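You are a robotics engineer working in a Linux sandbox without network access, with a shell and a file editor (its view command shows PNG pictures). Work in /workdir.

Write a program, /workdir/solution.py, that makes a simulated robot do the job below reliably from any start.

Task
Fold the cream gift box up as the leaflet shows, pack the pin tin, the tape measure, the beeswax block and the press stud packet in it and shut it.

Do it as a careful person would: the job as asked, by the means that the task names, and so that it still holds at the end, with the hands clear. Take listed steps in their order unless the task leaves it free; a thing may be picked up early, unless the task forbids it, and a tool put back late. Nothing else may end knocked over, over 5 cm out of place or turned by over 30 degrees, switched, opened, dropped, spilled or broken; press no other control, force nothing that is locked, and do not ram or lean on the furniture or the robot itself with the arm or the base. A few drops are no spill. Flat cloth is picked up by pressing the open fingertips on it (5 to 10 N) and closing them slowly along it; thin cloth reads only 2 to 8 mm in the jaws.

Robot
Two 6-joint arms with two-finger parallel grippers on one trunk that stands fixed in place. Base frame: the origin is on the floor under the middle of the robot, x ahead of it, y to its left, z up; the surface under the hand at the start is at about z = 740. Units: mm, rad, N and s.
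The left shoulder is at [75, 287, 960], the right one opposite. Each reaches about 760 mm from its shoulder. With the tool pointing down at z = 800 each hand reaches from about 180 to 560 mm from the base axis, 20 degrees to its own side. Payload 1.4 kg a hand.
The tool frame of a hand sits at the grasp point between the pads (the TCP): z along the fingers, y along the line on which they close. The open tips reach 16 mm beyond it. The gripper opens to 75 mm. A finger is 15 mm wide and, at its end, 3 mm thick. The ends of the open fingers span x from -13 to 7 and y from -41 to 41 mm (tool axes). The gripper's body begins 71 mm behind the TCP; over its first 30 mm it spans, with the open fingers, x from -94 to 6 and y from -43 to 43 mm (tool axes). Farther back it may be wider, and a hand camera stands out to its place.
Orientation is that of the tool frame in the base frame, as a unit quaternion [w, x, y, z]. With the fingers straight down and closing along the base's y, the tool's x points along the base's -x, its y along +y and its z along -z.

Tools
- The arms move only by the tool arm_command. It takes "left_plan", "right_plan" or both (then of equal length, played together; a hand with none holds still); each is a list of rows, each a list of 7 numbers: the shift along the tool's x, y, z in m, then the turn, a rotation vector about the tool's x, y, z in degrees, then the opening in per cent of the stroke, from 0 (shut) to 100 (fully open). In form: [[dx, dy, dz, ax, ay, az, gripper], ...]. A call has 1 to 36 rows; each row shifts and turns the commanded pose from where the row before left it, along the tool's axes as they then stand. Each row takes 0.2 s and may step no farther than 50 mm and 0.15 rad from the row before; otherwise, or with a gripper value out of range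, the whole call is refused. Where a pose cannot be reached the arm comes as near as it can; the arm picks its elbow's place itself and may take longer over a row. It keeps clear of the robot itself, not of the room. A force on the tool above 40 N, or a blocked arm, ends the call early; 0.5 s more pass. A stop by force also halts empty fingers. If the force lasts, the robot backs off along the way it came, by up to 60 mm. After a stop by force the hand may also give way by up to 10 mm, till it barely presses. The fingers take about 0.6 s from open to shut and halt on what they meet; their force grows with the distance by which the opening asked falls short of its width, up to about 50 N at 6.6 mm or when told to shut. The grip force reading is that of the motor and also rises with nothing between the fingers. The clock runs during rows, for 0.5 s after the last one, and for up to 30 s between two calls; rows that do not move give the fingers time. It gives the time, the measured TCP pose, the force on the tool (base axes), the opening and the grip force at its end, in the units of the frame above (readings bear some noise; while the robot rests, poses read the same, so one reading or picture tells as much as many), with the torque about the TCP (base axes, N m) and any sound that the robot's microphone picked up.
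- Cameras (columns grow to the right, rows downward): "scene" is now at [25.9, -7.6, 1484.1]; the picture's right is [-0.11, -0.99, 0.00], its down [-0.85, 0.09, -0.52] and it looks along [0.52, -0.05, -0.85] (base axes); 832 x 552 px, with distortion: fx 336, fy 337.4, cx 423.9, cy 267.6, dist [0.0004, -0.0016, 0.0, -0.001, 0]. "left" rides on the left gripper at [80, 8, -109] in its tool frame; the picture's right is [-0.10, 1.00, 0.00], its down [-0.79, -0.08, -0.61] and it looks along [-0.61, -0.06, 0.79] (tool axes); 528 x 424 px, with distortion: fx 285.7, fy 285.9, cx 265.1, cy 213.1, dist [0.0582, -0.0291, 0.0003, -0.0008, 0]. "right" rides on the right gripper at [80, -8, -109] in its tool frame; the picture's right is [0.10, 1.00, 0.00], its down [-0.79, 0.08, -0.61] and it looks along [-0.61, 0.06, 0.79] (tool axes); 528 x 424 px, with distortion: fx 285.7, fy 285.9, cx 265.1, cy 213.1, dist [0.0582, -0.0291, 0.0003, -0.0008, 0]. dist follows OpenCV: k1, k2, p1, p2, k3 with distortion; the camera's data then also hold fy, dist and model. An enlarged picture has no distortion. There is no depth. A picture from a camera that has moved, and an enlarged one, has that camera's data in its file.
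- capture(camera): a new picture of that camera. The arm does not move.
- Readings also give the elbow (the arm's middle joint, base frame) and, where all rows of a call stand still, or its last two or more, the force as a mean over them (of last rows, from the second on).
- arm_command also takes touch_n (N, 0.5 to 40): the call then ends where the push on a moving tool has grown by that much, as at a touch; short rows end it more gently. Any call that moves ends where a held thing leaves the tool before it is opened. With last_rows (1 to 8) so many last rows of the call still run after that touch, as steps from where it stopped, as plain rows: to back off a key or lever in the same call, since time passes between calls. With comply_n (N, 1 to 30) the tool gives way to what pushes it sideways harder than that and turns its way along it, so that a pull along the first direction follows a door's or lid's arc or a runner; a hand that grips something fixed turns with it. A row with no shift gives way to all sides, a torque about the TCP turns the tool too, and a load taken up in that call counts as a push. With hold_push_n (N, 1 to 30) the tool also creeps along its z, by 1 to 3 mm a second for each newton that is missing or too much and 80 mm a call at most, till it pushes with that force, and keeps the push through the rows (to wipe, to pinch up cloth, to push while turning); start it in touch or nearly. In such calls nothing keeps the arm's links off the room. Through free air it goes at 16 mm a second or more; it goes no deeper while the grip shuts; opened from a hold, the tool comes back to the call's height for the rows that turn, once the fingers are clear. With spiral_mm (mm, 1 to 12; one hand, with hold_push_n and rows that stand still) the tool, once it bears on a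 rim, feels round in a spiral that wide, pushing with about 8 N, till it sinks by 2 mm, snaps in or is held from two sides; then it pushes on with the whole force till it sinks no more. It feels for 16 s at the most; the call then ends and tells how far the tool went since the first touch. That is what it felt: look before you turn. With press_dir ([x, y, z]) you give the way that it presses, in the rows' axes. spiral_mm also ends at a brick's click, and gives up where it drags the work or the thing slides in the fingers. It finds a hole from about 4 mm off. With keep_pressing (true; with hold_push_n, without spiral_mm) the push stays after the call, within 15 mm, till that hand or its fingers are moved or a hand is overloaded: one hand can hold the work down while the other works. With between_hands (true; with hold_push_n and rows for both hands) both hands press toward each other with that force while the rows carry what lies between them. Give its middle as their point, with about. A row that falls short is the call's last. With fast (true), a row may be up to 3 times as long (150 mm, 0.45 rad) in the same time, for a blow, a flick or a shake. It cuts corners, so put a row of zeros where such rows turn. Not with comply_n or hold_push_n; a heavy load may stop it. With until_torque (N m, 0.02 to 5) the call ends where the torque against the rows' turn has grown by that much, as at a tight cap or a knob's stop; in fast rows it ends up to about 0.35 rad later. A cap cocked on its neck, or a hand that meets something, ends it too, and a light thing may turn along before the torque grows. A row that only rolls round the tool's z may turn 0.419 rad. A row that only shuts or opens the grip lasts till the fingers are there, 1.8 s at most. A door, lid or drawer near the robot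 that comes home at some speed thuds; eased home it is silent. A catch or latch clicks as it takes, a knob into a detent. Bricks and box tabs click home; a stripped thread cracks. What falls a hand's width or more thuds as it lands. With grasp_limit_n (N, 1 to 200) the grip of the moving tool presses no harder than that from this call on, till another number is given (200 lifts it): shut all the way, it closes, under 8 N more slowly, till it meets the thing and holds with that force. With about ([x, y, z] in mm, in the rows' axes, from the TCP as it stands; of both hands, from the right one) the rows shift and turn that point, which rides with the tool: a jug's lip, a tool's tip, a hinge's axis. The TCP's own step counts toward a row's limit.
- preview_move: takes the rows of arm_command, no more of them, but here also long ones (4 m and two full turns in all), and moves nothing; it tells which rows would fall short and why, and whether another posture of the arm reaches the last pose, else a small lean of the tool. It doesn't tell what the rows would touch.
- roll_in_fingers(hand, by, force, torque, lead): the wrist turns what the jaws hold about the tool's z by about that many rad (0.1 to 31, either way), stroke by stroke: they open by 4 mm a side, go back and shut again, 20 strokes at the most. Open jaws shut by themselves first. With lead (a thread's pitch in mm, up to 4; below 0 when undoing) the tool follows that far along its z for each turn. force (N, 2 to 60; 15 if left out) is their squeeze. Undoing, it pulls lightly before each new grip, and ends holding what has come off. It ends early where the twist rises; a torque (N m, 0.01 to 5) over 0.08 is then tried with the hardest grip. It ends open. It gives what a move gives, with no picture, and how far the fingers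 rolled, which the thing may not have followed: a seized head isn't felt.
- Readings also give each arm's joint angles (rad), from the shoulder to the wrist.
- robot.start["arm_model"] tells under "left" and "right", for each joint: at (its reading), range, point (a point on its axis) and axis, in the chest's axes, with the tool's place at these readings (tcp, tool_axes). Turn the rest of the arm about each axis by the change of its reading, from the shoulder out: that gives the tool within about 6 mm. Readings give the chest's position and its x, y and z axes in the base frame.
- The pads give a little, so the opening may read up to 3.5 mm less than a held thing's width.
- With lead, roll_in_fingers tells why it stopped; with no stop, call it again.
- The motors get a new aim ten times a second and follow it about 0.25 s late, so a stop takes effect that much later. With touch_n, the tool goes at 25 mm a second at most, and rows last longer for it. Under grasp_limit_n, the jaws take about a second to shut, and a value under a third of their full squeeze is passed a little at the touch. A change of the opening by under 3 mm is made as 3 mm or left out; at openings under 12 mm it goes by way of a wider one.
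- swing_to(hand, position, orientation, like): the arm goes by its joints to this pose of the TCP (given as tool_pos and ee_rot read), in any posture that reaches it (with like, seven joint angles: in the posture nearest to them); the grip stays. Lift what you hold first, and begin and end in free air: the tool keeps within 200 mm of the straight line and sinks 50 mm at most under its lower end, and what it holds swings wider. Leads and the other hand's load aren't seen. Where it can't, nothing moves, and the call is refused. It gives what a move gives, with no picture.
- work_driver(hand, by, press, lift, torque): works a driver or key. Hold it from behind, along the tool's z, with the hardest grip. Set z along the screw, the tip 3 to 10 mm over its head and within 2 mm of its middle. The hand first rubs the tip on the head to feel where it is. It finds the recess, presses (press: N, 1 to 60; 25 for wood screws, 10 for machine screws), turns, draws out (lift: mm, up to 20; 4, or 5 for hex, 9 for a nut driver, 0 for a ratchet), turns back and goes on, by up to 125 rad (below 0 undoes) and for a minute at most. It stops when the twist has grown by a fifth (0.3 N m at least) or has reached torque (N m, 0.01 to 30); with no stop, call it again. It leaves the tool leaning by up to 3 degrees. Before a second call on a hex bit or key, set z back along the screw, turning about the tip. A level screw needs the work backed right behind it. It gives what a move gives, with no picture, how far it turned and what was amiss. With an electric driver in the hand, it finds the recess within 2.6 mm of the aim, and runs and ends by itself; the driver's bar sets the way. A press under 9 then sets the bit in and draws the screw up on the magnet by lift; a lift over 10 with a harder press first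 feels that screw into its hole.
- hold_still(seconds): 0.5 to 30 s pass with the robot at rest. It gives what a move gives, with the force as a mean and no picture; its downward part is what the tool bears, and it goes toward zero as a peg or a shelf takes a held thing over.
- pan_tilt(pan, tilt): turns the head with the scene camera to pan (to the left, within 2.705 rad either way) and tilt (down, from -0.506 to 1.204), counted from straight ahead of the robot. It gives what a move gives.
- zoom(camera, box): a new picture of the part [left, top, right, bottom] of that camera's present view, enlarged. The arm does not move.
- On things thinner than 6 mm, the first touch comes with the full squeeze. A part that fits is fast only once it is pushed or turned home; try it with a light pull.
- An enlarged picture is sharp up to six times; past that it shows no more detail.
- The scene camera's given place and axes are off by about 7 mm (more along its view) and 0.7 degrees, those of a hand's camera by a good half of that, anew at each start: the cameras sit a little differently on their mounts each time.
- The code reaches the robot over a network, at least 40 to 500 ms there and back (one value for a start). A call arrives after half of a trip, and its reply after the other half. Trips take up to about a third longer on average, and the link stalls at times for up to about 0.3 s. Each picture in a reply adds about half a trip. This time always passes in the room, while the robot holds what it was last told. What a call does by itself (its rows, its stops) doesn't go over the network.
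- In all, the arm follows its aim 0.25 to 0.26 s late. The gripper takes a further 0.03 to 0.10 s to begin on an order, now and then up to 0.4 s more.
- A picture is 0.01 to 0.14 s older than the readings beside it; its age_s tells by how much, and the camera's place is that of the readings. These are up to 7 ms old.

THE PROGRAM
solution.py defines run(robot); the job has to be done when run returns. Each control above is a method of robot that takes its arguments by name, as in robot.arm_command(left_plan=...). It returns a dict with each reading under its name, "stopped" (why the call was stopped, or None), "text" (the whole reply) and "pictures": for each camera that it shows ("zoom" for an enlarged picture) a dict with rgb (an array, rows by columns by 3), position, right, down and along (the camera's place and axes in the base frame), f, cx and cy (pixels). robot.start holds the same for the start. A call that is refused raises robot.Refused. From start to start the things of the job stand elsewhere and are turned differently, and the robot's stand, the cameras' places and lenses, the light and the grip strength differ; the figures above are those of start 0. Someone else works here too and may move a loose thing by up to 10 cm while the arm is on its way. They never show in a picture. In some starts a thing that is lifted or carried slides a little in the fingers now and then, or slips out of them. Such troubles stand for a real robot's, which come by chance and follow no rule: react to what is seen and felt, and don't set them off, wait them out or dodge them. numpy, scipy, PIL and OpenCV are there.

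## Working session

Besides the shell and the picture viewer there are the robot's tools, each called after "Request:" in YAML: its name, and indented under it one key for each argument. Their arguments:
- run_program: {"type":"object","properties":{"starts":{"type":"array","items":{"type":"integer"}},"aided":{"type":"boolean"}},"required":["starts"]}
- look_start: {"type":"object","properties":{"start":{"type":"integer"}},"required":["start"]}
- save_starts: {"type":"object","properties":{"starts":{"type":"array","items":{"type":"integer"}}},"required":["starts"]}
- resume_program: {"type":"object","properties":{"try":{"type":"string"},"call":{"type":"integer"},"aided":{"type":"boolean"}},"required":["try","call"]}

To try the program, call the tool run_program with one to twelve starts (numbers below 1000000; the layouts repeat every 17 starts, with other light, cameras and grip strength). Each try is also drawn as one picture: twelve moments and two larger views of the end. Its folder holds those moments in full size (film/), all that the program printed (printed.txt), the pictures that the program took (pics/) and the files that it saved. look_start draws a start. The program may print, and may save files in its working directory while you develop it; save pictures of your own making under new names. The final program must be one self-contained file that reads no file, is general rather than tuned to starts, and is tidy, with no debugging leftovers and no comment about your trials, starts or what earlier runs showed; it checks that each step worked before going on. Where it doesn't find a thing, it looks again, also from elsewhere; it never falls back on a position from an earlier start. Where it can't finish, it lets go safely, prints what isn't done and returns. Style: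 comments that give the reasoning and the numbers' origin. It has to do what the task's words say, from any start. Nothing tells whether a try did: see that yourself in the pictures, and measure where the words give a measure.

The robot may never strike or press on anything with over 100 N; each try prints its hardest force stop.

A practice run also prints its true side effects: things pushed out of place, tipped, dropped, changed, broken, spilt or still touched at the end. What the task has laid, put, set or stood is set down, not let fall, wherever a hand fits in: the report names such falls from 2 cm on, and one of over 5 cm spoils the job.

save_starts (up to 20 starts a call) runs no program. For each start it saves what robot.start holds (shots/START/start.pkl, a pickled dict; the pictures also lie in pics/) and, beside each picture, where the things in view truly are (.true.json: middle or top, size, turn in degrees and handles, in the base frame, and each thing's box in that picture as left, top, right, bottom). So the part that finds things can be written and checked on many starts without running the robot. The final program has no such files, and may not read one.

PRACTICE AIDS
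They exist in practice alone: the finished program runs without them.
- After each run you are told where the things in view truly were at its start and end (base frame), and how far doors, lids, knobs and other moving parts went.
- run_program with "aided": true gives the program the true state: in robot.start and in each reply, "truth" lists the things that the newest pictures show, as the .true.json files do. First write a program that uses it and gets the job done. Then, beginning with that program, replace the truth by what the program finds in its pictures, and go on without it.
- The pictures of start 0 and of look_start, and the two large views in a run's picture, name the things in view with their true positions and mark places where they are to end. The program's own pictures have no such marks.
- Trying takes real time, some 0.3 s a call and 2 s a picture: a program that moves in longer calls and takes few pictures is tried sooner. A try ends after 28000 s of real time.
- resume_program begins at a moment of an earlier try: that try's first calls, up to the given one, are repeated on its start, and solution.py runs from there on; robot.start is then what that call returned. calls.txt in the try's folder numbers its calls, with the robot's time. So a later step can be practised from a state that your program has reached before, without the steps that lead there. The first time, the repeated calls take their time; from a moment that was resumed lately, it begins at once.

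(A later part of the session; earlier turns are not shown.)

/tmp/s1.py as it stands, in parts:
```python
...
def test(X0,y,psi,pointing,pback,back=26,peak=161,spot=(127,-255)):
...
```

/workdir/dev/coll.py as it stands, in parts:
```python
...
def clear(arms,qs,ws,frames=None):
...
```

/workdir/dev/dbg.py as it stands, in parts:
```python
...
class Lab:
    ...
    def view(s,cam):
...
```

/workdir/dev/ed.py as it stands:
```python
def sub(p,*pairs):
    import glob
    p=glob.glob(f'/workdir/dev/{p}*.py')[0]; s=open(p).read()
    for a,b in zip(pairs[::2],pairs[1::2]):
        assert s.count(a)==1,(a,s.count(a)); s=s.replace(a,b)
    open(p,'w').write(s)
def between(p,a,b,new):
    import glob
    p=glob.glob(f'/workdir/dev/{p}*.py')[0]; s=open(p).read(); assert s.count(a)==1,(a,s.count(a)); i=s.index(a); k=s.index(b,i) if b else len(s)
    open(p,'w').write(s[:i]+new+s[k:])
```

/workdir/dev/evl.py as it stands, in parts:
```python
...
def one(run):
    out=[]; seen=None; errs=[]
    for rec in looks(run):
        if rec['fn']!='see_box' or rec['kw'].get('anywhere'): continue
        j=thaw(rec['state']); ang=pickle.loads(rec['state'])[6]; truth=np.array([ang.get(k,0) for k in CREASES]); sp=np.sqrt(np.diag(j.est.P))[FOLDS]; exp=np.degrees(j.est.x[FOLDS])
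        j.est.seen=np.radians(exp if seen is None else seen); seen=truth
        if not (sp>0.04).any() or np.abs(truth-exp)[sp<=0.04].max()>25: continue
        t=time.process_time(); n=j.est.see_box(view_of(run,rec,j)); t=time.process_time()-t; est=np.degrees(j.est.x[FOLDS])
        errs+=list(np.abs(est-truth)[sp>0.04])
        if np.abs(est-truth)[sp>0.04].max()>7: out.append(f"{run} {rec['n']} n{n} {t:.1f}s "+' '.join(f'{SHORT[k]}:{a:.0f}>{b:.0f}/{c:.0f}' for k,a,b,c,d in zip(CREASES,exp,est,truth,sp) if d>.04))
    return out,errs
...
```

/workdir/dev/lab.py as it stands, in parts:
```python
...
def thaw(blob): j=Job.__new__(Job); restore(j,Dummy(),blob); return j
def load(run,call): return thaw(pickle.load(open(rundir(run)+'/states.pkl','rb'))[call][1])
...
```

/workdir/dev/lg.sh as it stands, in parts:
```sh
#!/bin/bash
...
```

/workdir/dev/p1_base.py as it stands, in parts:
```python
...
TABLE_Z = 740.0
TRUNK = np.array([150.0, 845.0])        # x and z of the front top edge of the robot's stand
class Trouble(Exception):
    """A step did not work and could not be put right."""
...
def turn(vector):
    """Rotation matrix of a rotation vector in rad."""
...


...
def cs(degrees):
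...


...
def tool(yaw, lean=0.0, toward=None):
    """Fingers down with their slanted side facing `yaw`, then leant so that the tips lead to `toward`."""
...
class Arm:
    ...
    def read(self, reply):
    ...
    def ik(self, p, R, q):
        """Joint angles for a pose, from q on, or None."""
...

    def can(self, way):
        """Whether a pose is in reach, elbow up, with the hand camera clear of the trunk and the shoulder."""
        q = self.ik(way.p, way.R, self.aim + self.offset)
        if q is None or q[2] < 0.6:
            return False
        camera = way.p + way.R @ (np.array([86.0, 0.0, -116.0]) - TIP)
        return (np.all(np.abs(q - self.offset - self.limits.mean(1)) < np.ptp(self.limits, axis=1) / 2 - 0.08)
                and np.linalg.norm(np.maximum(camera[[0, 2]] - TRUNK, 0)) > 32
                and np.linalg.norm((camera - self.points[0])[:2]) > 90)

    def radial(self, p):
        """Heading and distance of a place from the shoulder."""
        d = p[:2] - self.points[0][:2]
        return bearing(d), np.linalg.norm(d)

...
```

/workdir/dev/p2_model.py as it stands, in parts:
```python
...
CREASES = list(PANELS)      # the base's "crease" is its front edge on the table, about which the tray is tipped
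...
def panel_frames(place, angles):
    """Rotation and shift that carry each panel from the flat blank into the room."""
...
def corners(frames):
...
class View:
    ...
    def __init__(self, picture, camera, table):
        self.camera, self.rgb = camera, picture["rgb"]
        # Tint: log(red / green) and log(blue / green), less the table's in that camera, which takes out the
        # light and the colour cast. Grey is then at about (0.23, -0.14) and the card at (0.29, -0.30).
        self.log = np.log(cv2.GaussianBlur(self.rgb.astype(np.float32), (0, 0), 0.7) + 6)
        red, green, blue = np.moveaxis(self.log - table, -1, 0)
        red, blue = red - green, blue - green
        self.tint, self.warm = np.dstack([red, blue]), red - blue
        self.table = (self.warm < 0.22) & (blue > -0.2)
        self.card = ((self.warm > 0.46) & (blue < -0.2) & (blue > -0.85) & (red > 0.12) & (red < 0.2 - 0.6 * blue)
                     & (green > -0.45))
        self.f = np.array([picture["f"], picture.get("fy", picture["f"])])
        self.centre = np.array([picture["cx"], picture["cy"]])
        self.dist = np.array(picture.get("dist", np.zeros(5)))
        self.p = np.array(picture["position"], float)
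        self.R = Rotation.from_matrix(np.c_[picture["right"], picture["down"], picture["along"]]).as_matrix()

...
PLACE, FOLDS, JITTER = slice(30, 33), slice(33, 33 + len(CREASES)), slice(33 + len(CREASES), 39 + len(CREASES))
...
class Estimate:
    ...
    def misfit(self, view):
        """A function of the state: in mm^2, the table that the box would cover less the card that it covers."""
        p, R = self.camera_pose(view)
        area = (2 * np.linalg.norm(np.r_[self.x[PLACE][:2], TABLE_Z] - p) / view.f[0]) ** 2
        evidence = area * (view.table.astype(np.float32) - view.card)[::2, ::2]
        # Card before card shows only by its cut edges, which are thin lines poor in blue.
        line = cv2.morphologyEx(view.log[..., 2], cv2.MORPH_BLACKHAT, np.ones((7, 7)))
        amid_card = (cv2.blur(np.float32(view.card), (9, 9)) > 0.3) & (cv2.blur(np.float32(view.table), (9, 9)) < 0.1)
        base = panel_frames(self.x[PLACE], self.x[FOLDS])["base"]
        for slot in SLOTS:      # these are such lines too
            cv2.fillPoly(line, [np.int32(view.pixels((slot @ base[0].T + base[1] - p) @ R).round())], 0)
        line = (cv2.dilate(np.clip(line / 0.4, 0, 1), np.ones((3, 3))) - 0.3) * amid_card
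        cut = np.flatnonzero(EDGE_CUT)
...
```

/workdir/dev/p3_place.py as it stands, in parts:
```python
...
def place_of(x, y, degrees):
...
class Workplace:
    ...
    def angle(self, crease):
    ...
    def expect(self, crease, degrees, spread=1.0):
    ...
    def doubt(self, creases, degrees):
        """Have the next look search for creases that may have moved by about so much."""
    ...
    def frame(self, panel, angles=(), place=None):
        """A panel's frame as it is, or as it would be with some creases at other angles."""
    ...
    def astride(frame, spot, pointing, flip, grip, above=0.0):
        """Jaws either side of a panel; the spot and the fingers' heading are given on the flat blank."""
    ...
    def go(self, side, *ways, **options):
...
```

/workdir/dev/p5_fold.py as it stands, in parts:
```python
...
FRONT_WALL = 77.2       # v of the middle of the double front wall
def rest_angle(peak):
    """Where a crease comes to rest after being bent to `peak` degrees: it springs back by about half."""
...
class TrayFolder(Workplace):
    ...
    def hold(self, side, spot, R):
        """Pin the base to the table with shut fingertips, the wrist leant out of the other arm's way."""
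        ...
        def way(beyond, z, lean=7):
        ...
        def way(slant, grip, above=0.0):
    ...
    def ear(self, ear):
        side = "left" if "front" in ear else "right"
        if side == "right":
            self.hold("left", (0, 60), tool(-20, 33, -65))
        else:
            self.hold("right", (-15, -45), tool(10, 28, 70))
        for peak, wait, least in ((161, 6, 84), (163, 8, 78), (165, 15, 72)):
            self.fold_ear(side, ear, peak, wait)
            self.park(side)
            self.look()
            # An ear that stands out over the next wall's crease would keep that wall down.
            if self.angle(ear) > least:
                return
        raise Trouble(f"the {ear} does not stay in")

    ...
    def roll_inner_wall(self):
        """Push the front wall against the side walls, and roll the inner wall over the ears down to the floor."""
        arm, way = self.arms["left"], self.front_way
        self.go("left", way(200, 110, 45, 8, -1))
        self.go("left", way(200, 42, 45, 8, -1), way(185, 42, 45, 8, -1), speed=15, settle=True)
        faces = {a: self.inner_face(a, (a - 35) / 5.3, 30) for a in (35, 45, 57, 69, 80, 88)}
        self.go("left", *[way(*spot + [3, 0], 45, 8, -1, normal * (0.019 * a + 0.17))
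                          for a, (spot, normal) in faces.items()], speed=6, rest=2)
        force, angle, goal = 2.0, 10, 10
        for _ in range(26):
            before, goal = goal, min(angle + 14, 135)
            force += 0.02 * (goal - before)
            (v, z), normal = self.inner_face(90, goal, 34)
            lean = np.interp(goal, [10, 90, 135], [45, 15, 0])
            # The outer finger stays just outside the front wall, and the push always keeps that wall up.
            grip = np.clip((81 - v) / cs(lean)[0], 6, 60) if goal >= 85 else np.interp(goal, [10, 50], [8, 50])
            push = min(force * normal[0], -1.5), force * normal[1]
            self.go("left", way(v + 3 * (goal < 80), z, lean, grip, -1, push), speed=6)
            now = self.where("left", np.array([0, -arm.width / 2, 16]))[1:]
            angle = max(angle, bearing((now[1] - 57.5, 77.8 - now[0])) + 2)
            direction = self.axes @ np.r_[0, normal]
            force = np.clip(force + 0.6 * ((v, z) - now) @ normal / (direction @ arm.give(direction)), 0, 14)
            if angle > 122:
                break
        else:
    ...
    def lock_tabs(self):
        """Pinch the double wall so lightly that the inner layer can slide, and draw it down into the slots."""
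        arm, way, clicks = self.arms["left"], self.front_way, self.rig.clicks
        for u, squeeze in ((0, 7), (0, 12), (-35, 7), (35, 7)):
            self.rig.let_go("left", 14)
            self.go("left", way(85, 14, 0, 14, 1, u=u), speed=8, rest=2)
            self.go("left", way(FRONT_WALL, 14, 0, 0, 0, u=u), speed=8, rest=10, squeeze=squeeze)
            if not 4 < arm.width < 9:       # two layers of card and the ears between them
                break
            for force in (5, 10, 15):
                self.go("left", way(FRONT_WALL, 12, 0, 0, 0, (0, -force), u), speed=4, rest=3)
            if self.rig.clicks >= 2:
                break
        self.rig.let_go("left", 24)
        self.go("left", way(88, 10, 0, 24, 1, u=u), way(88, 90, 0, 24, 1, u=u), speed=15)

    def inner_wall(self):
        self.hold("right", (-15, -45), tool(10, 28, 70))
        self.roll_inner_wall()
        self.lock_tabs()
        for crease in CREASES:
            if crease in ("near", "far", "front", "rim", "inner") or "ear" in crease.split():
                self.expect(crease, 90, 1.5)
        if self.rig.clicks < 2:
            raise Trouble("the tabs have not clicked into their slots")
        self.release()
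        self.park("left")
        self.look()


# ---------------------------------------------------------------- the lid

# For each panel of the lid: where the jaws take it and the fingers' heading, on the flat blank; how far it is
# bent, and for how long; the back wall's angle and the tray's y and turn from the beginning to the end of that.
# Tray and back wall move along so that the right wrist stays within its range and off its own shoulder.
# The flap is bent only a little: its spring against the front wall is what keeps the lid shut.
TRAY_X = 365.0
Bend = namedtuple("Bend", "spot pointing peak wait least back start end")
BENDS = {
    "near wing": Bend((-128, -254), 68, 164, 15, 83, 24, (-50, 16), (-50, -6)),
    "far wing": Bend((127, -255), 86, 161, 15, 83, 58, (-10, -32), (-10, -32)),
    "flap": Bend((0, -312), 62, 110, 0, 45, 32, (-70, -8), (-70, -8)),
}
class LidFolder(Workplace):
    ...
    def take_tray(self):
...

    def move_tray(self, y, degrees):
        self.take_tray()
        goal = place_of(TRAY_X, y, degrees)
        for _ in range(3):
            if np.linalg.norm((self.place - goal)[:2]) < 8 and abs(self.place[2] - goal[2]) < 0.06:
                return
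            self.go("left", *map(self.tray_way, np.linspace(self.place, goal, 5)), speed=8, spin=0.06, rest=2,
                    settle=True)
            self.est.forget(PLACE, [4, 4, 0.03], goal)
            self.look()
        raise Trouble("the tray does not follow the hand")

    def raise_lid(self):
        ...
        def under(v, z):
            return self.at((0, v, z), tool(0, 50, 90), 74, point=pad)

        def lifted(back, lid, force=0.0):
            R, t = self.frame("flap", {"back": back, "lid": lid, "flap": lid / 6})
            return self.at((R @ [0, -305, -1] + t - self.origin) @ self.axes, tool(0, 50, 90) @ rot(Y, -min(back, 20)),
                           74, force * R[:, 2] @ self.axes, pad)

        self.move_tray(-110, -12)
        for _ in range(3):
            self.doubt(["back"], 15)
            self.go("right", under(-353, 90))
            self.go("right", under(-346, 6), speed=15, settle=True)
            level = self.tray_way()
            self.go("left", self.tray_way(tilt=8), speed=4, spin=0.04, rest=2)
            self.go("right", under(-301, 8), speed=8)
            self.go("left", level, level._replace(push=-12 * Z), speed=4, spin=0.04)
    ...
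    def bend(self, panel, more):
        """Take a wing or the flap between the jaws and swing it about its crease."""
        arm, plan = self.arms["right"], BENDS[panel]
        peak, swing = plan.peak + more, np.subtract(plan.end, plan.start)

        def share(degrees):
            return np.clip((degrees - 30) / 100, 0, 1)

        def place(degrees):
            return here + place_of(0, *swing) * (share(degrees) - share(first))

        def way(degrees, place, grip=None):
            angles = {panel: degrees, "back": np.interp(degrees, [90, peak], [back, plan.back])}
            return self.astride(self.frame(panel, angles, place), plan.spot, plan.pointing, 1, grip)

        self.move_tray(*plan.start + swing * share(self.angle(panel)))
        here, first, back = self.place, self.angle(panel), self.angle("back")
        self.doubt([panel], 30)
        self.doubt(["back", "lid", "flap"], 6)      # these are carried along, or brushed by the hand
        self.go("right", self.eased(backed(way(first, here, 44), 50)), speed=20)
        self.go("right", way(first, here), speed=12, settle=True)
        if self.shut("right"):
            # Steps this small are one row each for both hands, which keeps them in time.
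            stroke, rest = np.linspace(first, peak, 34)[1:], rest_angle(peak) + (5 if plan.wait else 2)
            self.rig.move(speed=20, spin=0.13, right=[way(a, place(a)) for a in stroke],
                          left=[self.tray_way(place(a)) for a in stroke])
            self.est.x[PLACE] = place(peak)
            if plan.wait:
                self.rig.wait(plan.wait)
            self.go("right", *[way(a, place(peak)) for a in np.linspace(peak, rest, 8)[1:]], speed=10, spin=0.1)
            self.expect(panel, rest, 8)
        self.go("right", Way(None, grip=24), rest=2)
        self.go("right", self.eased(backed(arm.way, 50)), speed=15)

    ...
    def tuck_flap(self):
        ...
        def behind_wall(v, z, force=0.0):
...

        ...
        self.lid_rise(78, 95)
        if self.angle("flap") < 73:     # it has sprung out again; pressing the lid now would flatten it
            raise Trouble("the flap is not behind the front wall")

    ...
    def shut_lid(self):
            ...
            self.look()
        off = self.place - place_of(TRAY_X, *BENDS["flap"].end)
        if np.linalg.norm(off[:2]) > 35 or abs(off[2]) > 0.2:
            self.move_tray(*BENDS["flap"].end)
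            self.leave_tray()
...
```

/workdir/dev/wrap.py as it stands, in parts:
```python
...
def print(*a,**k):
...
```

```bash
cd /workdir && grep -h "lock_tabs L.*f\[" runs/076_*/log.txt | sed -E 's/\[ */[/g; s/  */ /g; s/\. / /g' | cut -c1-120; n=$(grep -m1 "passed its limit" runs/076_start6/log.txt | cut -d' ' -f1); W=130 dev/lg.sh 076_start6 $((n-3)) $((n+1)); grep -h " hold L.*-14" runs/076_*/log.txt | sed -E 's/\[ */[/g; s/  */ /g; s/\. / /g' | cut -c1-70 | awk 'NR%2==1'; python3 - <<'E'
import pickle,glob,numpy as np
np.set_printoptions(precision=0,suppress=True,linewidth=200)
F={}
for f in glob.glob('/workdir/runs/076_*/joints.pkl'):
    for r in pickle.load(open(f,'rb')):
        F.setdefault((r['who'],r['side']),[]).append(np.linalg.norm(r['force']))
for k,v in sorted(F.items(),key=lambda kv:-max(kv[1]))[:14]: print(k,len(v),np.percentile(v,[50,90,99,100]))
E
```

```text
146 push_wall R[-93 -19 47] e[0.9 1.2 2.5] f[2.4 0 0 ] w66.3 near=59
147 push_wall R[-71 -18 55] e[11 2 6.6] f[2.6 0 0.5] w66.3 near=84
148 push_wall R[-53 -17 55] e[6.4 2.8 4.3] f[2.4 0 -0.3] w66.3 near=106 back=-1
149 push_wall R[-50 -17 48] e[5.6 2.7 5.1] f[2 0 -1.1] w44.2 near=118 nbe=2 back=-0 stopped in row 3 (left hand): the force on the
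PRINT Trying to fold up the near side wall: stopped in row 3 (left hand): the force on the tool passed its limit at 40 N (the read
-- stand_back (call 149)
150 stand_back L[27 43 4] e[-0.2 -0.6 0.8] w0.0 near=72 nbe=9
('lock_tabs', 'right') 94 [18. 20. 21. 21.]
('roll_inner_wall', 'right') 318 [16. 18. 20. 21.]
('push_wall', 'right') 334 [15. 18. 19. 20.]
('fold_ear', 'left') 691 [11. 18. 19. 20.]
('scoop', 'right') 658 [15. 18. 19. 20.]
('lift_wall', 'right') 225 [10. 18. 19. 20.]
('roll_inner_wall', 'left') 318 [ 9. 17. 19. 20.]
('hold', 'right') 252 [ 6.  8. 17. 19.]
('park', 'right') 302 [ 8. 17. 18. 19.]
('fold_ear', 'right') 691 [15. 18. 19. 19.]
('hold', 'left') 252 [ 7.  9. 18. 19.]
('park', 'left') 302 [ 7. 16. 18. 19.]
('push_wall', 'left') 334 [13. 17. 18. 19.]
('lock_tabs', 'left') 94 [ 5. 14. 18. 19.]
```

```bash
cd /workdir && cat dev/coll.py | head -50; cat > /tmp/s3.py <<'E'
exec(open('/workdir/dev/lab.py').read())
W={}
for d in sorted(glob.glob('runs/'+sys.argv[1]+'*')):
    S=pickle.load(open(d+'/states.pkl','rb')); j=thaw(S[max(S)][1]); J=pickle.load(open(d+'/joints.pkl','rb'))
    steps=sorted((k,v[0]) for k,v in S.items())
    for a,b in zip(J[::2],J[1::2]):
        c=clear(j.arms,{'left':a['q'],'right':b['q']},{'left':a['width'],'right':b['width']})
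        for k,(v,n) in c.items():
            if k in('hands','lslab','rslab','lown','rown'): W.setdefault((a['who'],k),[]).append((round(v),n,d[9:],a['n']))
        if a['stopped'] and 'force' in a['stopped']: print('STOP',d,a['n'],{k:(round(v),n) for k,(v,n) in c.items() if v<60})
for k,v in sorted(W.items(),key=lambda kv:min(kv[1]))[:14]: print(k,sorted(v)[:2],sorted(v)[min(10,len(v)-1)][0])
E
python3 /tmp/s3.py 076; grep -h "lock_tabs" runs/076_*/log.txt | grep -E "\-(5|10|15)\.\]" | sed -E 's/\[ */[/g; s/  */ /g; s/\. / /g' | cut -c1-110
```

```text
# offline clearance model (exec'ed after p1,p2)
def hand_cloud(w):
    F=[]
    for z in np.arange(15,-62,-7.):
        t=np.interp(z,[-55,-10,16],[27,7,2]); x0=np.interp(z,[-60,-30,16],[-94,-48,-6])
        for x in np.linspace(x0,7,2+int((7-x0)/9)):
            for s in (1,-1): F+=[(x,s*w/2,z,0),(x,s*(w/2+t),z,0)]
    B=[(x,y,z,6) for x in np.linspace(-88,0,6) for y in np.linspace(-41,41,6) for z in (-77,-86)]
    B+=[(-44,0,z,29) for z in (-110,-125,-140)]
    C=[(x,0,-119,7) for x in np.arange(-10,80,12)]+[(86,0,-116,17)]
    return [np.array(a,float) for a in (F,B,C)]
def cloud(arm,q,w):
    p,R,J,pts=arm.fk(q); ax=J[3:].T; o={}
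    for n,a in zip(('finger','body','cam'),hand_cloud(w)): o[n]=np.c_[p+(a[:,:3]-TIP)@R.T,a[:,3]]
    c5=pts[4]+ax[4]*39.4
    m=[np.r_[c5-ax[4]*d,30] for d in (0,20,40,58)]
    m+=[np.r_[c5-ax[4]*55*(1-k)+(pts[3]-c5)*k,30] for k in (.3,.6)]
    m+=[np.r_[pts[3]+ax[3]*d,33] for d in (-15,15)]
    o['wrist']=np.array(m)
    o['arm']=np.array([np.r_[pts[3]+(pts[2]-pts[3])*k,36] for k in np.linspace(.1,1,8)])
    return o
def dist(a,b):
    d=np.linalg.norm(a[:,None,:3]-b[None,:,:3],axis=2)-a[:,None,3]-b[None,:,3]; return d.min()
def panel_dist(a,frames):
    out={}
    for n,(R,t) in frames.items():
        l=(a[:,:3]-t)@R; P=np.array(PANELS[n][3],float); Q=np.roll(P,-1,0); e=Q-P
        k=np.clip(((l[:,None,:2]-P)*e).sum(2)/((e*e).sum(1)+1e-9),0,1); d=np.linalg.norm(l[:,None,:2]-P-k[...,None]*e,axis=2).min(1)
        cr=((P[:,1]>l[:,None,1])!=(Q[:,1]>l[:,None,1]))&(l[:,None,0]<P[:,0]+(l[:,None,1]-P[:,1])*e[:,0]/np.where(e[:,1]==0,1,e[:,1]))
        d[cr.sum(1)%2==1]=0
        out[n]=(np.hypot(d,l[:,2])-a[:,3]-.8).min()
    return out
def clear(arms,qs,ws,frames=None):
    C={h:cloud(arms[h],qs[h],ws[h]) for h in qs}; o={}
    if len(C)==2:
        d,n=min((dist(a,b),i+'-'+j) for i,a in C['left'].items() for j,b in C['right'].items()); o['hands']=(d,n)
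    for h,c in C.items():
        o[h[0]+'tab']=min(((a[:,2]-a[:,3]).min()-740,n) for n,a in c.items() if n!='finger')
        o[h[0]+'slab']=min(((np.linalg.norm(np.maximum(0,np.c_[a[:,0]-150,a[:,2]-845,np.abs(a[:,1])-450]),axis=1)-a[:,3]).min(),n) for n,a in c.items())
        o[h[0]+'leaf']=min((((560-a[:,0])*.866+(a[:,2]-740)*.5-a[:,3]+1000*(a[:,1]>60)+1000*(a[:,2]>1040)).min(),n) for n,a in c.items())
        pts=arms[h].fk(qs[h])[3]; own=np.array([np.r_[pts[1]+(pts[2]-pts[1])*k,34] for k in np.linspace(0,1,12)]+[np.r_[pts[0][:2],z,42] for z in (860,885,910,935)])
        o[h[0]+'own']=min((dist(c[n],own),n) for n in ('finger','body','cam'))
        if frames: o[h[0]+'box']=min((d,n+'-'+k) for n,a in c.items() if n!='finger' for k,d in panel_dist(a,frames).items())
    return o
STOP runs/076_start4 396 {'hands': (54, 'body-body')}
STOP runs/076_start6 149 {'hands': (46, 'body-finger')}
('raise_lid', 'hands') [(13, 'wrist-finger', 'start5', 406), (14, 'wrist-finger', 'start5', 405)] 32
('slide_blank', 'rslab') [(18, 'cam', 'start2', 89), (24, 'cam', 'start2', 87)] 76
('lift_wall', 'rslab') [(21, 'cam', 'start0', 180), (21, 'cam', 'start0', 181)] 24
('pick', 'lslab') [(22, 'cam', 'start2', 606), (22, 'cam', 'start2', 607)] 43
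('bend', 'rslab') [(23, 'cam', 'start4', 559), (25, 'cam', 'start4', 560)] 43
('push_wall', 'hands') [(26, 'body-finger', 'start5', 151), (27, 'body-finger', 'start5', 150)] 32
('fold_ear', 'lslab') [(28, 'finger', 'start1', 255), (32, 'finger', 'start1', 256)] 37
('scoop', 'rslab') [(29, 'cam', 'start7', 215), (29, 'cam', 'start7', 220)] 33
('bend', 'rown') [(33, 'cam', 'start5', 449), (37, 'cam', 'start8', 505)] 65
('push_wall', 'rslab') [(33, 'finger', 'start7', 176), (35, 'finger', 'start7', 178)] 44
('tuck_flap', 'hands') [(38, 'finger-finger', 'start5', 587), (40, 'finger-finger', 'start6', 643)] 48
('drag', 'rslab') [(39, 'cam', 'start2', 90), (53, 'cam', 'start0', 98)] 83
('put', 'lslab') [(40, 'cam', 'start6', 43), (40, 'cam', 'start6', 44)] 70
('raise_lid', 'rslab') [(40, 'cam', 'start8', 455), (40, 'cam', 'start8', 456)] 48
428 834 lock_tabs L[0 78 14] e[-0.3 0.4 1.8] f[0 0 -5.] w6.2 inner=105 rim=75
429 836 lock_tabs L[0 78 11] e[-0.2 1 -0.9] f[0 0 -10.] w6.4 inner=93 rim=88
430 837 lock_tabs L[0 79 0] e[-0.2 1.3 -12.3] f[0 0 -15.] w6.4 heard: click, click
351 849 lock_tabs L[1 79 14] e[1.3 1.4 2.2] f[0 0 -5.] w6.2 inner=96 rim=84
352 851 lock_tabs L[1 79 13] e[1.2 1.6 0.8] f[0 0 -10.] w6.2 inner=92 rim=88 heard: click, click
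353 853 lock_tabs L[1 79 -1] e[0.9 2.2 -13.1] f[0 0 -15.] w6.2 
412 937 lock_tabs L[-1 77 13] e[-1.1 -0.4 0.7] f[0 0 -5.] w6.3 inner=100 rim=81
413 939 lock_tabs L[-1 77 9] e[-1 -0.1 -2.9] f[0 0 -10.] w6.6 inner=92 rim=88 heard: click, click
414 940 lock_tabs L[-1 77 2] e[-1 0.2 -10.4] f[0 0 -15.] w6.3 front=90
446 1023 lock_tabs L[-1 78 15] e[-0.8 1.1 2.6] f[0 0 -5.] w6.2 
447 1024 lock_tabs L[-1 79 13] e[-0.9 1.6 1.1] f[0 0 -10.] w6.2 inner=96 rim=84
448 1026 lock_tabs L[-1 79 8] e[-1 1.9 -3.8] f[0 0 -15.] w6.4 inner=92 rim=88 heard: click, click
394 911 lock_tabs L[2 78 14] e[2.3 0.7 2.4] f[0 0 -5.] w6.3 inner=102 rim=79
395 913 lock_tabs L[2 78 13] e[2.3 1 0.6] f[0 0 -10.] w6.3 inner=94 rim=86
396 914 lock_tabs L[3 78 1] e[3.3 1 -11 ] f[0 0 -15.] w6.5 inner=92 rim=88 heard: click, click stopped in row 
439 995 lock_tabs L[-1 78 11] e[-0.9 0.4 -0.6] f[0 0 -5.] w6.3 
440 997 lock_tabs L[-1 78 10] e[-1.1 0.6 -2 ] f[0 0 -10.] w6.3 
441 999 lock_tabs L[-1 78 -1] e[-1 1 -13.2] f[0 0 -15.] w6.5 
373 854 lock_tabs L[-3 78 13] e[-2.6 1.2 0.9] f[0 0 -5.] w6.2 
374 856 lock_tabs L[-2 79 11] e[-2.4 1.6 -0.7] f[0 0 -10.] w6.2 inner=103 rim=77
375 858 lock_tabs L[-3 79 9] e[-3.1 1.4 -3.3] f[0 0 -15.] w6.4 inner=92 rim=88 heard: click, click
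440 1060 lock_tabs L[-2 78 10] e[-1.9 1 -1.9] f[0 0 -5.] w6.6 inner=94 rim=86
441 1062 lock_tabs L[-2 79 4] e[-2.1 1.6 -8.4] f[0 0 -10.] w6.6 inner=93 rim=87
442 1063 lock_tabs L[-2 79 -2] e[-2.3 1.7 -13.8] f[0 0 -15.] w6.3 heard: click, click
424 840 lock_tabs L[-1 78 12] e[-1.2 0.5 0.4] f[0 0 -5.] w6.0 
425 842 lock_tabs L[-1 78 11] e[-1.1 0.8 -0.6] f[0 0 -10.] w6.0 
426 843 lock_tabs L[-2 78 10] e[-1.8 0.7 -1.8] f[0 0 -15.] w6.0 
431 851 lock_tabs L[-2 78 12] e[-1.6 1.1 0.5] f[0 0 -5.] w6.2 
432 852 lock_tabs L[-2 79 12] e[-1.6 1.6 -0.5] f[0 0 -10.] w6.2 
433 854 lock_tabs L[-2 79 10] e[-2.1 1.5 -2 ] f[0 0 -15.] w6.2 inner=92 rim=88 heard: click, click
```

```bash
cd /workdir && for s in 0 1 2 4 5 6 8 10 13; do echo "## $s: $(grep -E '^-- ' runs/076_start$s/log.txt | awk '{k=$2; if(k=="push_wall"||k=="lift_wall")k=k"_"$3; if(k=="fold_ear")k=substr($4,1,1) substr($5,1,1)"e"; if(k==p)n++; else {if(p)printf "%s%s ",p,(n>1?"x"n:""); n=1; p=k}} END{print p}' | sed 's/pick put/pp/g; s/_wall//g')"; done; for s in 1 4 6; do dev/lg.sh 076_start$s | sed -n '/STEP 6/,/STEP 12/p' | grep -A1 -E "^-- (push|lift|fold)" | grep LOOK | sed -E 's/LOOK \[[^]]*\] d\[[^]]*\]//' | cut -c1-60 | tr '\n' '|'; echo; done
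```

```text
## 0: pp pp pp lift_near push_near lift_far push_far nbe fbe nfe ffe roll_inner lock_tabs bendx2 stand_back bend stand_back bend stand_back
## 1: lift_near push_near lift_far push_far nbe fbe nfe ffe roll_inner lock_tabs bendx2 stand_back bend stand_back bend stand_back
## 2: pp pp lift_near push_near lift_far push_far nbe fbe nfe ffe roll_inner lock_tabs bendx3 pp pp pickx2 put pp swing_lid tuck_flap press_lid
## 4: pp pick lift_nearx2 push_near lift_far push_far nbe fbe nfe ffe roll_inner lock_tabs stand_back roll_inner lock_tabs bendx2 stand_back bendx2 pp pp pp pp swing_lid tuck_flap press_lid
## 5: lift_nearx2 push_near lift_far push_far nbe fbe nfe ffe roll_inner lock_tabs bendx3 pp pp pp pp swing_lid tuck_flap press_lid
## 6: pp pick lift_near push_near stand_back push_near lift_far push_far nbe fbe nfe ffe roll_inner lock_tabs bendx3 pp pp pp pp swing_lid tuck_flap press_lid
## 8: pp lift_near push_near lift_farx2 push_far nbe fbe nfe ffe roll_inner lock_tabs bendx3 pp pp pp pp swing_lid tuck_flap press_lid
## 10: pp pp pp lift_near push_near lift_far push_far nbe fbe nfe ffe roll_inner lock_tabs bendx3 pp pp pp pp swing_lid tuck_flap press_lid
## 13: pp pp lift_near push_near lift_far push_far nbe fbe nfe ffe roll_inner stand_back roll_inner stand_back roll_inner stand_back
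  nbe:10>8/10|  near:92>93/94 nfe:-25>-33/-34 nbe:-25>-33/-33|  ffe:10>10/11|  far:91>93/90 ffe:-25>-6/-5 fbe:-25>-16/-16|  nbe:90>95/96|  fbe:90>95/95 nbe:95>96/96|  nfe:90>99/96 nbe:95>95/96|  ffe:90>104/97 nfe:99>98/96 nbe:95>95/96|
  near:0>1/0 nbe:0>0/1|  nbe:10>2/9|  near:92>96/96 nfe:-25>-38/-38 nbe:-25>-38/-38|  ffe:10>10/11|  far:91>91/89 ffe:-25>-6/-4 fbe:-25>-13/-13|  nbe:90>93/92|  fbe:90>96/96 nbe:93>93/92|  nfe:90>97/96 nbe:92>92/92|  ffe:90>106/98 nfe:97>97/96 nbe:92>92/92|
  nbe:10>9/8|  near:91>90/91 nfe:-25>-33/-32 nbe:-25>-33/-32|  ffe:10>8/10|  far:91>92/90 ffe:-25>-6/-4 fbe:-25>-16/-14|  nbe:90>102/98|  fbe:90>95/94 nbe:102>102/98|  nfe:90>93/96 nbe:99>99/98|  ffe:90>106/96 nfe:93>97/96 nbe:99>98/98|
```

```bash
cd /workdir && sed -n 1,88p dev/p4_items.py; sed -n 138,205p dev/p4_items.py
```

```text
# ---------------------------------------------------------------- the things to pack

Grasp = namedtuple("Grasp", "cost yaw lean width length")
NOT_SEEN = Sighting(None, 0, 0.0)
GRIP_HEIGHT = 6.0       # of the tips over the table
GRIP_FORCE = 9          # many times the things' weight, yet gentle on wax and a light packet
# The fingers' slanted side rises at 42 degrees; leant by half of that they need the least room in the box.
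BOX_LEANS = (21, 28)
# Two rows of two, clear of the walls that the wings and the flap slide down.
BOX_SPOTS = {"press stud packet": (39, -31), "pin tin": (39, 33), "beeswax block": (-39, -33),
             "tape measure": (-39, 30)}


class Packer(Workplace):
    """Finds the things and carries them with the left hand, on whose side they lie."""

    def __init__(self, robot):
        super().__init__(robot)
        self.items, self.holding = {}, None

    def see_items(self):
        """Find all things from the head; the hand's camera looks for what is hidden from there."""
        self.park("left")
        view = self.zoom(np.array([[x, y, TABLE_Z] for x in (230, 690) for y in (-200, 440)]), 5)
        self.items, views = {}, [view]
        for spot in ((270, 250), (300, 40), (430, 150), None):
            for name, item in ITEMS.items():
                seen = self.est.find_item(views[-1], item, (450, 120), (250, 330), 2)
                if seen and seen.score > self.items.get(name, NOT_SEEN).score:
                    self.items[name] = seen
            # A thing in full view scores over 0.7; less may be a part of it, or a shadow.
            if not spot or all(self.items.get(name, NOT_SEEN).score > 0.66 for name in ITEMS):
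                break
            p = np.r_[spot, TABLE_Z + 170]
            self.go("left", Way(p, tool(self.arms["left"].radial(p)[0]), 75, NO_PUSH), rest=2)
            views.append(self.picture("left"))
        if len(self.items) < len(ITEMS):
            raise Trouble("not to be seen: " + ", ".join(name for name in ITEMS if name not in self.items))
        return view

    def grasp(self, name, leans):
        """The best way to take a thing by its sides with the fingers clear of its neighbours, or None."""
        arm, item, (xy, yaw, _) = self.arms["left"], ITEMS[name], self.items[name]
        radial, choices = arm.radial(xy)[0], []
        sides = [(a, 0) for a in range(0, 360, 15)] if item.round else [(yaw + 90 * k, k % 2) for k in range(4)]
        for facing, crosswise in sides:
            off = (facing - radial + 180) % 360 - 180
            length, width = item.size[::-1] if crosswise else item.size
            fingers = np.array([xy + along * cs(facing) + across * (width / 2 + 13) * cs(facing + 90)
                                for along in (-16, 0, 16) for across in (-1, 1)])
            room = min(outside(ITEMS[other], seen.yaw, *(fingers - seen.xy).T).min()
                       for other, seen in self.items.items() if other != name)
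            for rank, lean in enumerate(leans):
                if abs(off) < 100 and room > 0 and all(
                        arm.can(Way(np.r_[xy, TABLE_Z + z], tool(facing, lean))) for z in (GRIP_HEIGHT, 85)):
                    cost = 3 * max(0, 12 - room) + abs(off) / 10 + 3 * rank + width / 5
                    choices.append(Grasp(cost, radial + off, lean, width, length))
                    break
        return min(choices, default=None)

    def pick(self, name, leans):
        """Take a thing and lift it over its neighbours; gives the grasp, or None if it has to be sought anew."""
        arm = self.arms["left"]
        for _ in range(3):
            grasp, before = self.grasp(name, leans), self.items[name]
            if grasp is None:
                return None
            R, opening = tool(grasp.yaw, grasp.lean), min(75, grasp.width + 20)
            self.go("left", Way(np.r_[before.xy, TABLE_Z + 85], R, 75, NO_PUSH), speed=35, settle=True)
            # Look from close by: it may have been moved while the arm was on its way.
            seen = self.est.find_item(self.picture("left"), ITEMS[name], before.xy, (120, 120), 1)
            if seen is None:
                return None
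            self.items[name] = seen
            turned = (seen.yaw - before.yaw + 90) % 180 - 90
            if np.linalg.norm(seen.xy - before.xy) < 12 and abs(turned) < 20:
                break
        else:
            return None
        R, p = tool(grasp.yaw + turned, grasp.lean), np.r_[seen.xy, TABLE_Z + GRIP_HEIGHT]
        self.go("left", Way(p + 26 * Z, R, opening), speed=15, settle=True)
        self.go("left", Way(p), speed=6, rest=2)
        if arm.pose()[0][2] < p[2] + 7:     # else a finger has come down on it
            self.shut("left", GRIP_FORCE)
            if abs(arm.width - grasp.width) < 9:
                self.holding = arm.width
                self.go("left", Way(p + 28 * Z), speed=8)
                if self.still_held():
                table |= np.linalg.norm(grid - seen.xy, axis=-1) < 48
            table = cv2.morphologyEx(np.uint8(table), cv2.MORPH_CLOSE, np.ones((5, 5)))
            on_table = 4 * cv2.distanceTransform(np.pad(table, 1), cv2.DIST_L2, 5)[1:-1, 1:-1]
            apart = np.min([np.linalg.norm(grid - seen.xy, axis=-1)
                            for other, seen in self.items.items() if other != name], 0)
            reach = np.linalg.norm(grid - arm.points[0][:2], axis=-1)
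            cost = (np.linalg.norm(grid - self.items[name].xy, axis=-1) / 20 + np.maximum(0, np.abs(reach - 390) - 100)
                    + sum(np.maximum(0, wanted - room) + 20 * np.maximum(0, least - room) for room, wanted, least
                          in ((beside, 44, 38), (on_table, 60, 36), (apart, 95, 76))))
            xy = grid[np.unravel_index(cost.argmin(), cost.shape)]
            grasp = self.pick(name, leans)
            if grasp:
                ways = (Way(np.r_[xy, TABLE_Z + 20], tool(arm.radial(xy)[0] + off, grasp.lean))
                        for off in (0, -30, 30, -60, 60))
                way = next(filter(arm.can, ways), arm.way)
                self.put(way.p[:2], way.R, 0.0)
                moved.add(name)
        raise Trouble("the things could not be moved out of the box's way")

    def in_box(self, name):
        """Where a thing lies in the box's frame if it is within the walls, else None."""
        spot = (self.items[name].xy - self.place[:2]) @ self.axes[:2, :2]
        return spot if np.all(np.abs(spot) < (96, 79)) else None

    def extent(self, name):
        """Half of a thing's size along u and v."""
        item, (c, s) = ITEMS[name], np.abs(cs(self.items[name].yaw - np.degrees(self.place[2])))
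        return np.array(item.size) / 2 if item.round else np.array([[c, s], [s, c]]) @ item.size / 2

    def packed(self, name):
        """Whether a thing lies in the box, clear of the walls that the wings and the flap slide down."""
        spot = self.in_box(name)
        return spot is not None and np.all((abs(spot[0]), spot[1]) + self.extent(name) < (88, 70))

    def pack(self):
        for _ in range(12):
            self.park("left")
            self.look()
            self.see_items()
            left = [name for name in ITEMS if not self.packed(name)]
            if not left:
                return
            choices = [(self.grasp(name, leans), leans, name) for name in left
                       for leans in (BOX_LEANS, (10, 36, 0, 45))]
            choices = [(leans != BOX_LEANS, grasp.cost > 35, name, leans) for grasp, leans, name in choices if grasp]
            if not choices:
                break
            name, leans = min(choices, key=lambda choice: choice[:2])[2:]
            grasp = self.pick(name, leans)
            if grasp is None:
                continue
            # The jaws close along u. Take the thing's own spot, or the nearest one that the others leave free.
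            half = np.array([grasp.width / 2 + 9, grasp.length / 2])
            spots = np.mgrid[-40:41, -63 + half[1]:63 - half[1]].reshape(2, -1).T
            cost = np.linalg.norm(spots - BOX_SPOTS[name], axis=1)
            for other in ITEMS:
                if other != name and self.in_box(other) is not None:
                    gap = (np.abs(spots - self.in_box(other)) - half - self.extent(other)).max(1)
                    cost += 20 * np.maximum(0, 5 - gap)
            u, v = spots[cost.argmin()]
            R = tool(-90, grasp.lean)
            path = [(u, 125, 34), (u, 125, 76), (u, v, 76)]
            if self.in_box(name) is not None:
                path = [(*self.in_box(name), 76), (u, v, 76)]
            self.put(self.at((u, v, 0), R).p[:2], self.axes @ R, CARD, [self.at(p, R).p for p in path])
        raise Trouble("not packed: " + ", ".join(left))
```

```bash
cd /workdir && python3 - <<'E'
exec(open('dev/ed.py').read())
sub('p2','''        self.card = ((self.warm > 0.46) & (blue < -0.2) & (blue > -0.85) & (red > 0.12) & (red < 0.2 - 0.6 * blue)
                     & (green > -0.45))
''','''        # The floor's tiles differ from the card, lit or shaded, only in this mix: 0.22 against 0.11.
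        rust, lit = cv2.blur(red + 0.6 * blue, (3, 3)), green > -0.45
        self.card = (self.warm > 0.46) & (blue < -0.2) & (blue > -0.85) & (red > 0.12) & (rust < 0.165) & lit
        self.floor = (self.warm > 0.46) & (rust > 0.185) & (rust < 0.3) & lit
''',
'''"""A function of the state: in mm^2, the table that the box would cover less the card that it covers."""''',
'''"""A function of the state: in mm^2, the table and floor that the box would cover less the card."""''',
'''evidence = area * (view.table.astype(np.float32) - view.card)[::2, ::2]''',
'''evidence = area * (np.float32(view.table | view.floor) - view.card)[::2, ::2]''')
sub('p5','''            # The outer finger stays just outside the front wall, and the push always keeps that wall up.
            grip = np.clip((81 - v) / cs(lean)[0], 6, 60) if goal >= 85 else np.interp(goal, [10, 50], [8, 50])
''','''            # The outer finger comes down well outside the front wall, and closes onto it once it is past the top.
            outer = np.interp(goal, [104, 122], [89, 81])
            grip = np.clip((outer - v) / cs(lean)[0], 6, 60) if goal >= 85 else np.interp(goal, [10, 50], [8, 50])
''',
'''        arm, way, clicks = self.arms["left"], self.front_way, self.rig.clicks
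''','''        arm, way = self.arms["left"], self.front_way
''',
'''            for force in (5, 10, 15):
                self.go("left", way(FRONT_WALL, 12, 0, 0, 0, (0, -force), u), speed=4, rest=3)
''','''            for force in (5, 9, 12, 15):
                if self.rig.clicks < 2:
                    self.go("left", way(FRONT_WALL, 12, 0, 0, 0, (0, -force), u), speed=4, rest=3)
''',
'''        self.hold("right", (-15, -45), tool(10, 28, 70))
        self.roll_inner_wall()
        self.lock_tabs()
        for crease in CREASES:
            if crease in ("near", "far", "front", "rim", "inner") or "ear" in crease.split():
                self.expect(crease, 90, 1.5)
        if self.rig.clicks < 2:
            raise Trouble("the tabs have not clicked into their slots")
''','''        if self.rig.clicks < 2:
            self.hold("right", (-15, -45), tool(10, 28, 70))
            self.doubt(["front", "rim", "inner"], 25)       # they spring back part of the way if this fails
            self.roll_inner_wall()
            self.lock_tabs()
        if self.rig.clicks < 2:
            raise Trouble("the tabs have not clicked into their slots")
        for crease in CREASES:
            if crease in ("near", "far", "front", "rim", "inner") or "ear" in crease.split():
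                self.expect(crease, 90, 1.5)
''',
'''# bent, and for how long; the back wall's angle and the tray's y and turn from the beginning to the end of that.
# Tray and back wall move along so that the right wrist stays within its range and off its own shoulder.
''','''# bent, and for how long; the back wall's angle, and the tray's place at the beginning and at the end of that.
# Tray and back wall move along so that the right wrist stays within its range and off its own shoulder, and the
# lid off the robot's stand.
''',
'''TRAY_X = 365.0
''','',
'''24, (-50, 16), (-50, -6)),''','''24, place_of(365, -50, 16), place_of(365, -50, -6)),''',
'''Bend((127, -255), 86, 161, 15, 83, 58, (-10, -32), (-10, -32)),''','''Bend((127, -255), 97, 162, 15, 83, 64, place_of(385, 0, -26), place_of(385, 0, -26)),''',
'''32, (-70, -8), (-70, -8)),''','''32, place_of(365, -70, -8), place_of(365, -70, -8)),''',
'''    def move_tray(self, y, degrees):
        self.take_tray()
        goal = place_of(TRAY_X, y, degrees)
''','''    def move_tray(self, goal):
        self.take_tray()
''',
'''self.move_tray(-110, -12)''','''self.move_tray(place_of(365, -110, -12))''',
'''plan.peak + more, np.subtract(plan.end, plan.start)''','''plan.peak + more, plan.end - plan.start''',
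'''here + place_of(0, *swing) * (''','''here + swing * (''',
'''self.move_tray(*plan.start + swing''','''self.move_tray(plan.start + swing''',
'''self.place - place_of(TRAY_X, *BENDS["flap"].end)''','''self.place - BENDS["flap"].end''',
'''self.move_tray(*BENDS["flap"].end)''','''self.move_tray(BENDS["flap"].end)''',
'''self.angle("flap") < 73:''','''self.angle("flap") < 70:''')
E
sed -i '/^print(.now/,$d' /tmp/s1.py; cat >> /tmp/s1.py <<'E'
for a in ((385,0,-26,97,64),(392,-8,-23,97,64),(378,8,-29,97,64),(378,-8,-23,97,64)): print(a,test(*a,peak=162))
E
python3 /tmp/s1.py; python3 dev/dry.py 380 12 18 2>&1 | tail -12; sed -i 's/        if not (sp>0.04).any() or/        if rec["n"]>int(os.environ.get("UPTO",9999)) or not (sp>0.04).any() or/' dev/evl.py;  python3 dev/evl.py 076_start7 076_start5 076_start4 076_start8 074_start3 | grep -v "back:30>.*/90" | cut -c1-110
```

```text
(385, 0, -26, 97, 64) (np.float64(11.611774965491579), (np.int64(6), 162), np.float64(29.96147144631962), np.float64(34.086857190254335), {})
(392, -8, -23, 97, 64) (np.float64(5.005111453497685), (np.int64(6), 162), np.float64(50.170613107243156), np.float64(32.74585953208945), {})
(378, 8, -29, 97, 64) (np.float64(18.465350150807495), (np.int64(6), 162), np.float64(10.31432614010842), np.float64(35.38492405610002), {})
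(378, -8, -23, 97, 64) (np.float64(6.120368110636122), (np.int64(6), 162), np.float64(36.170613107243156), np.float64(35.3720189222349), {})
dry 226 2059
14 raise_lid hands=27(wrist-finger)@1644 rslab=39(cam)@1642 rlim=6(j4)@1638
15 bend rlim=4(j6)@1687
076_start5 322 n305 1.8s ffe:90>108/97 nfe:99>97/97 nbe:94>93/93
076_start5 342 n316 2.0s front:30>40/38 ffe:108>104/97 nfe:97>94/97 nbe:93>94/93
076_start5 582 n217 0.8s lid:62>63/62 flap:60>57/58 nw:75>77/89
076_start5 589 n217 1.7s lid:62>64/63 flap:64>57/58 nw:66>78/89
076_start5 606 n232 1.8s lid:78>82/82 flap:95>93/94 nw:66>75/89
076_start5 621 n269 1.5s lid:80>90/94 flap:88>87/86 nw:54>81/89
076_start4 342 n342 2.0s ffe:90>106/98 nfe:97>97/96 nbe:92>92/92
076_start4 547 n270 2.2s back:24>20/22 lid:-2>1/1 flap:-11>11/4 fw:89>88/88 nw:88>88/90
076_start4 690 n193 0.7s lid:62>64/63 flap:64>60/60 nw:92>76/90
076_start4 704 n246 1.6s lid:78>82/81 flap:95>83/94 nw:77>71/90
076_start8 667 n332 0.8s lid:80>91/94 flap:88>74/86 nw:89>89/90
290 median 1.1 >7: 15 >15: 4
```

```bash
cd /workdir && cat > /tmp/s4.py <<'E'
exec(open('/workdir/dev/lab.py').read()); import itertools
j=load('076_start8',464); aR,aL=j.arms['right'],j.arms['left']
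for a in (aR,aL): a.offset=a.offset*0
def test(start,end,pointing,pback,back=35,peak=164,spot=(-128,-254),panel='near wing'):
    q=aR.aim.copy(); ql=aL.aim.copy(); worst=99; wj=0; cl={}; stand=99
    for d in (0,25,50,70,90,110,130,145,peak,-1):
        pl=place_of(*start)+(place_of(*end)-place_of(*start))*(1 if d==-1 else np.clip((d-30)/100,0,1))
        if d==-1: d=90
        an={panel:d,'back':np.interp(d,[90,peak],[back,pback]),'lid':0,'flap':0}
        P=np.vstack(corners(panel_frames(pl,np.radians([an.get(k,j.angle(k)) for k in CREASES]))))
        stand=min(stand,np.linalg.norm(np.maximum(P[:,[0,2]]-TRUNK,0),axis=1).min())
        ql=aL.ik(np.r_[pl[:2],TABLE_Z]+turn(Z*pl[2])@[0,FRONT_WALL,18],turn(Z*pl[2])@tool(0,0,-90),ql)
        w=j.astride(j.frame(panel,an,pl),spot,pointing,1,10); q=aR.ik(w.p,w.R,q)
        if q is None or ql is None or q[2]<0.6: return None
        m=np.degrees(np.minimum(q-aR.limits[:,0],aR.limits[:,1]-q))
        if m.min()<worst: worst,wj=m.min(),(int(m.argmin()+1),d)
        for k,(v,n) in clear(j.arms,{'left':ql,'right':q},{'left':6,'right':10}).items(): cl[k]=min(cl.get(k,999),v)
    return worst,wj,round(stand),{k:round(v) for k,v in cl.items() if v<45}
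print('now',test((365,-50,16),(365,-50,-6),68,24))
out=[]
for x,y,psi,pt,pb in itertools.product((365,380),(-50,-25),(-6,-12,-17),(60,68,76),(24,32,40)):
    r=test((365,-50,16),(x,y,psi),pt,pb)
    if r: out.append((r[0],(x,y,psi,pt,pb),r))
for o in sorted(out,key=lambda o:-o[0])[:22]: print(o[1],'%.1f'%o[0],*o[2][1:])
E
python3 /tmp/s4.py
```

```text
now (np.float64(11.925633303941991), (6, 164), 95, {})
(365, -50, -6, 76, 24) 12.8 (6, 164) 95 {}
(365, -50, -6, 68, 24) 11.9 (6, 164) 95 {}
(380, -50, -6, 76, 24) 11.4 (6, 164) 99 {}
(365, -50, -12, 76, 24) 11.0 (6, 164) 69 {'rslab': 23}
(380, -50, -6, 68, 24) 10.8 (6, 164) 99 {}
(365, -50, -12, 68, 24) 10.0 (6, 164) 69 {'rslab': 37}
(365, -50, -17, 76, 24) 9.7 (6, 164) 48 {'rslab': -4, 'rown': 29}
(380, -50, -12, 76, 24) 9.0 (6, 164) 84 {'rslab': 37}
(365, -50, -12, 60, 24) 9.0 (6, 164) 69 {'rslab': 33}
(365, -25, -6, 76, 24) 8.9 (6, 164) 95 {}
(365, -25, -6, 68, 24) 8.6 (6, 164) 95 {}
(380, -50, -12, 68, 24) 8.5 (6, 164) 84 {}
(365, -50, -17, 68, 24) 8.4 (6, 164) 48 {'rslab': 10, 'rown': 37}
(365, -50, -6, 60, 24) 8.3 (4, 164) 95 {'rslab': 33}
(365, -25, -6, 60, 24) 8.1 (6, 164) 95 {'rslab': 33}
(380, -50, -12, 60, 24) 7.9 (6, 164) 84 {'rslab': 33}
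(380, -25, -6, 68, 24) 7.4 (6, 164) 99 {}
(380, -25, -6, 76, 24) 7.4 (6, 164) 99 {}
(365, -50, -17, 60, 24) 7.3 (6, 164) 48 {'rslab': 26, 'rown': 33}
(380, -25, -6, 60, 24) 7.3 (6, 164) 99 {'rslab': 33}
(380, -50, -17, 76, 24) 7.0 (6, 164) 63 {'rslab': 11, 'rown': 44}
(380, -50, -6, 60, 24) 6.5 (4, 164) 99 {'rslab': 33}
```

```bash
cd /workdir && sed -i '/^print(.now/,$d' /tmp/s4.py; cat >> /tmp/s4.py <<'E'
for s,e,pt in (((365,-50,16),(365,-75,-6),70),((365,-75,16),(365,-75,-6),70),((365,-75,16),(365,-95,-6),70),((365,-75,16),(365,-75,-3),72)): print(s,e,pt,test(s,e,pt,24))
E
python3 /tmp/s4.py; python3 - <<'E'
exec(open('dev/ed.py').read())
sub('p1','''    def radial(self, p):''','''    def gets_through(self, ways):
        """How many of these way points, taken in turn, the joints' ranges allow."""
        q = self.aim + self.offset
        for count, way in enumerate(ways):
            q = self.ik(way.p, way.R, q)
            if q is None or self.leeway(q) < 0.03:
                return count
        return len(ways)

    def radial(self, p):''',
'''        return (np.all(np.abs(q - self.offset - self.limits.mean(1)) < np.ptp(self.limits, axis=1) / 2 - 0.08)
                and np.linalg.norm(np.maximum(camera[[0, 2]] - TRUNK, 0)) > 32
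''','''        return (self.leeway(q) > 0.08 and np.linalg.norm(np.maximum(camera[[0, 2]] - TRUNK, 0)) > 32
''',
'''    def can(self, way):''','''    def leeway(self, q):
        """How far, in rad, true joint angles are from the nearest end of a range."""
        return np.minimum(q - self.offset - self.limits[:, 0], self.limits[:, 1] - q + self.offset).min()

    def can(self, way):''')
sub('p5','''            stroke, rest = np.linspace(first, peak, 34)[1:], rest_angle(peak) + (5 if plan.wait else 2)
''','''            stroke = np.linspace(first, peak, 34)[1:]
            stroke = stroke[:max(1, arm.gets_through([way(a, place(a)) for a in stroke]))]
            top, rest = stroke[-1], rest_angle(stroke[-1]) + (5 if plan.wait else 2)
''','''self.est.x[PLACE] = place(peak)''','''self.est.x[PLACE] = place(top)''',
'''[way(a, place(peak)) for a in np.linspace(peak, rest, 8)[1:]]''','''[way(a, place(top)) for a in np.linspace(top, rest, 8)[1:]]''',
'''place_of(385, 0, -26), place_of(385, 0, -26)''','''place_of(388, 6, -28), place_of(388, 6, -28)''')
E
```

```text
(365, -50, 16) (365, -75, -6) 70 (np.float64(10.864526981853865), (4, 164), 95, {})
(365, -75, 16) (365, -75, -6) 70 (np.float64(10.864526982017372), (4, 164), 95, {})
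(365, -75, 16) (365, -95, -6) 70 (np.float64(7.895791582280865), (4, 164), 95, {})
(365, -75, 16) (365, -75, -3) 72 (np.float64(8.581521987903384), (4, 164), 99, {})
```

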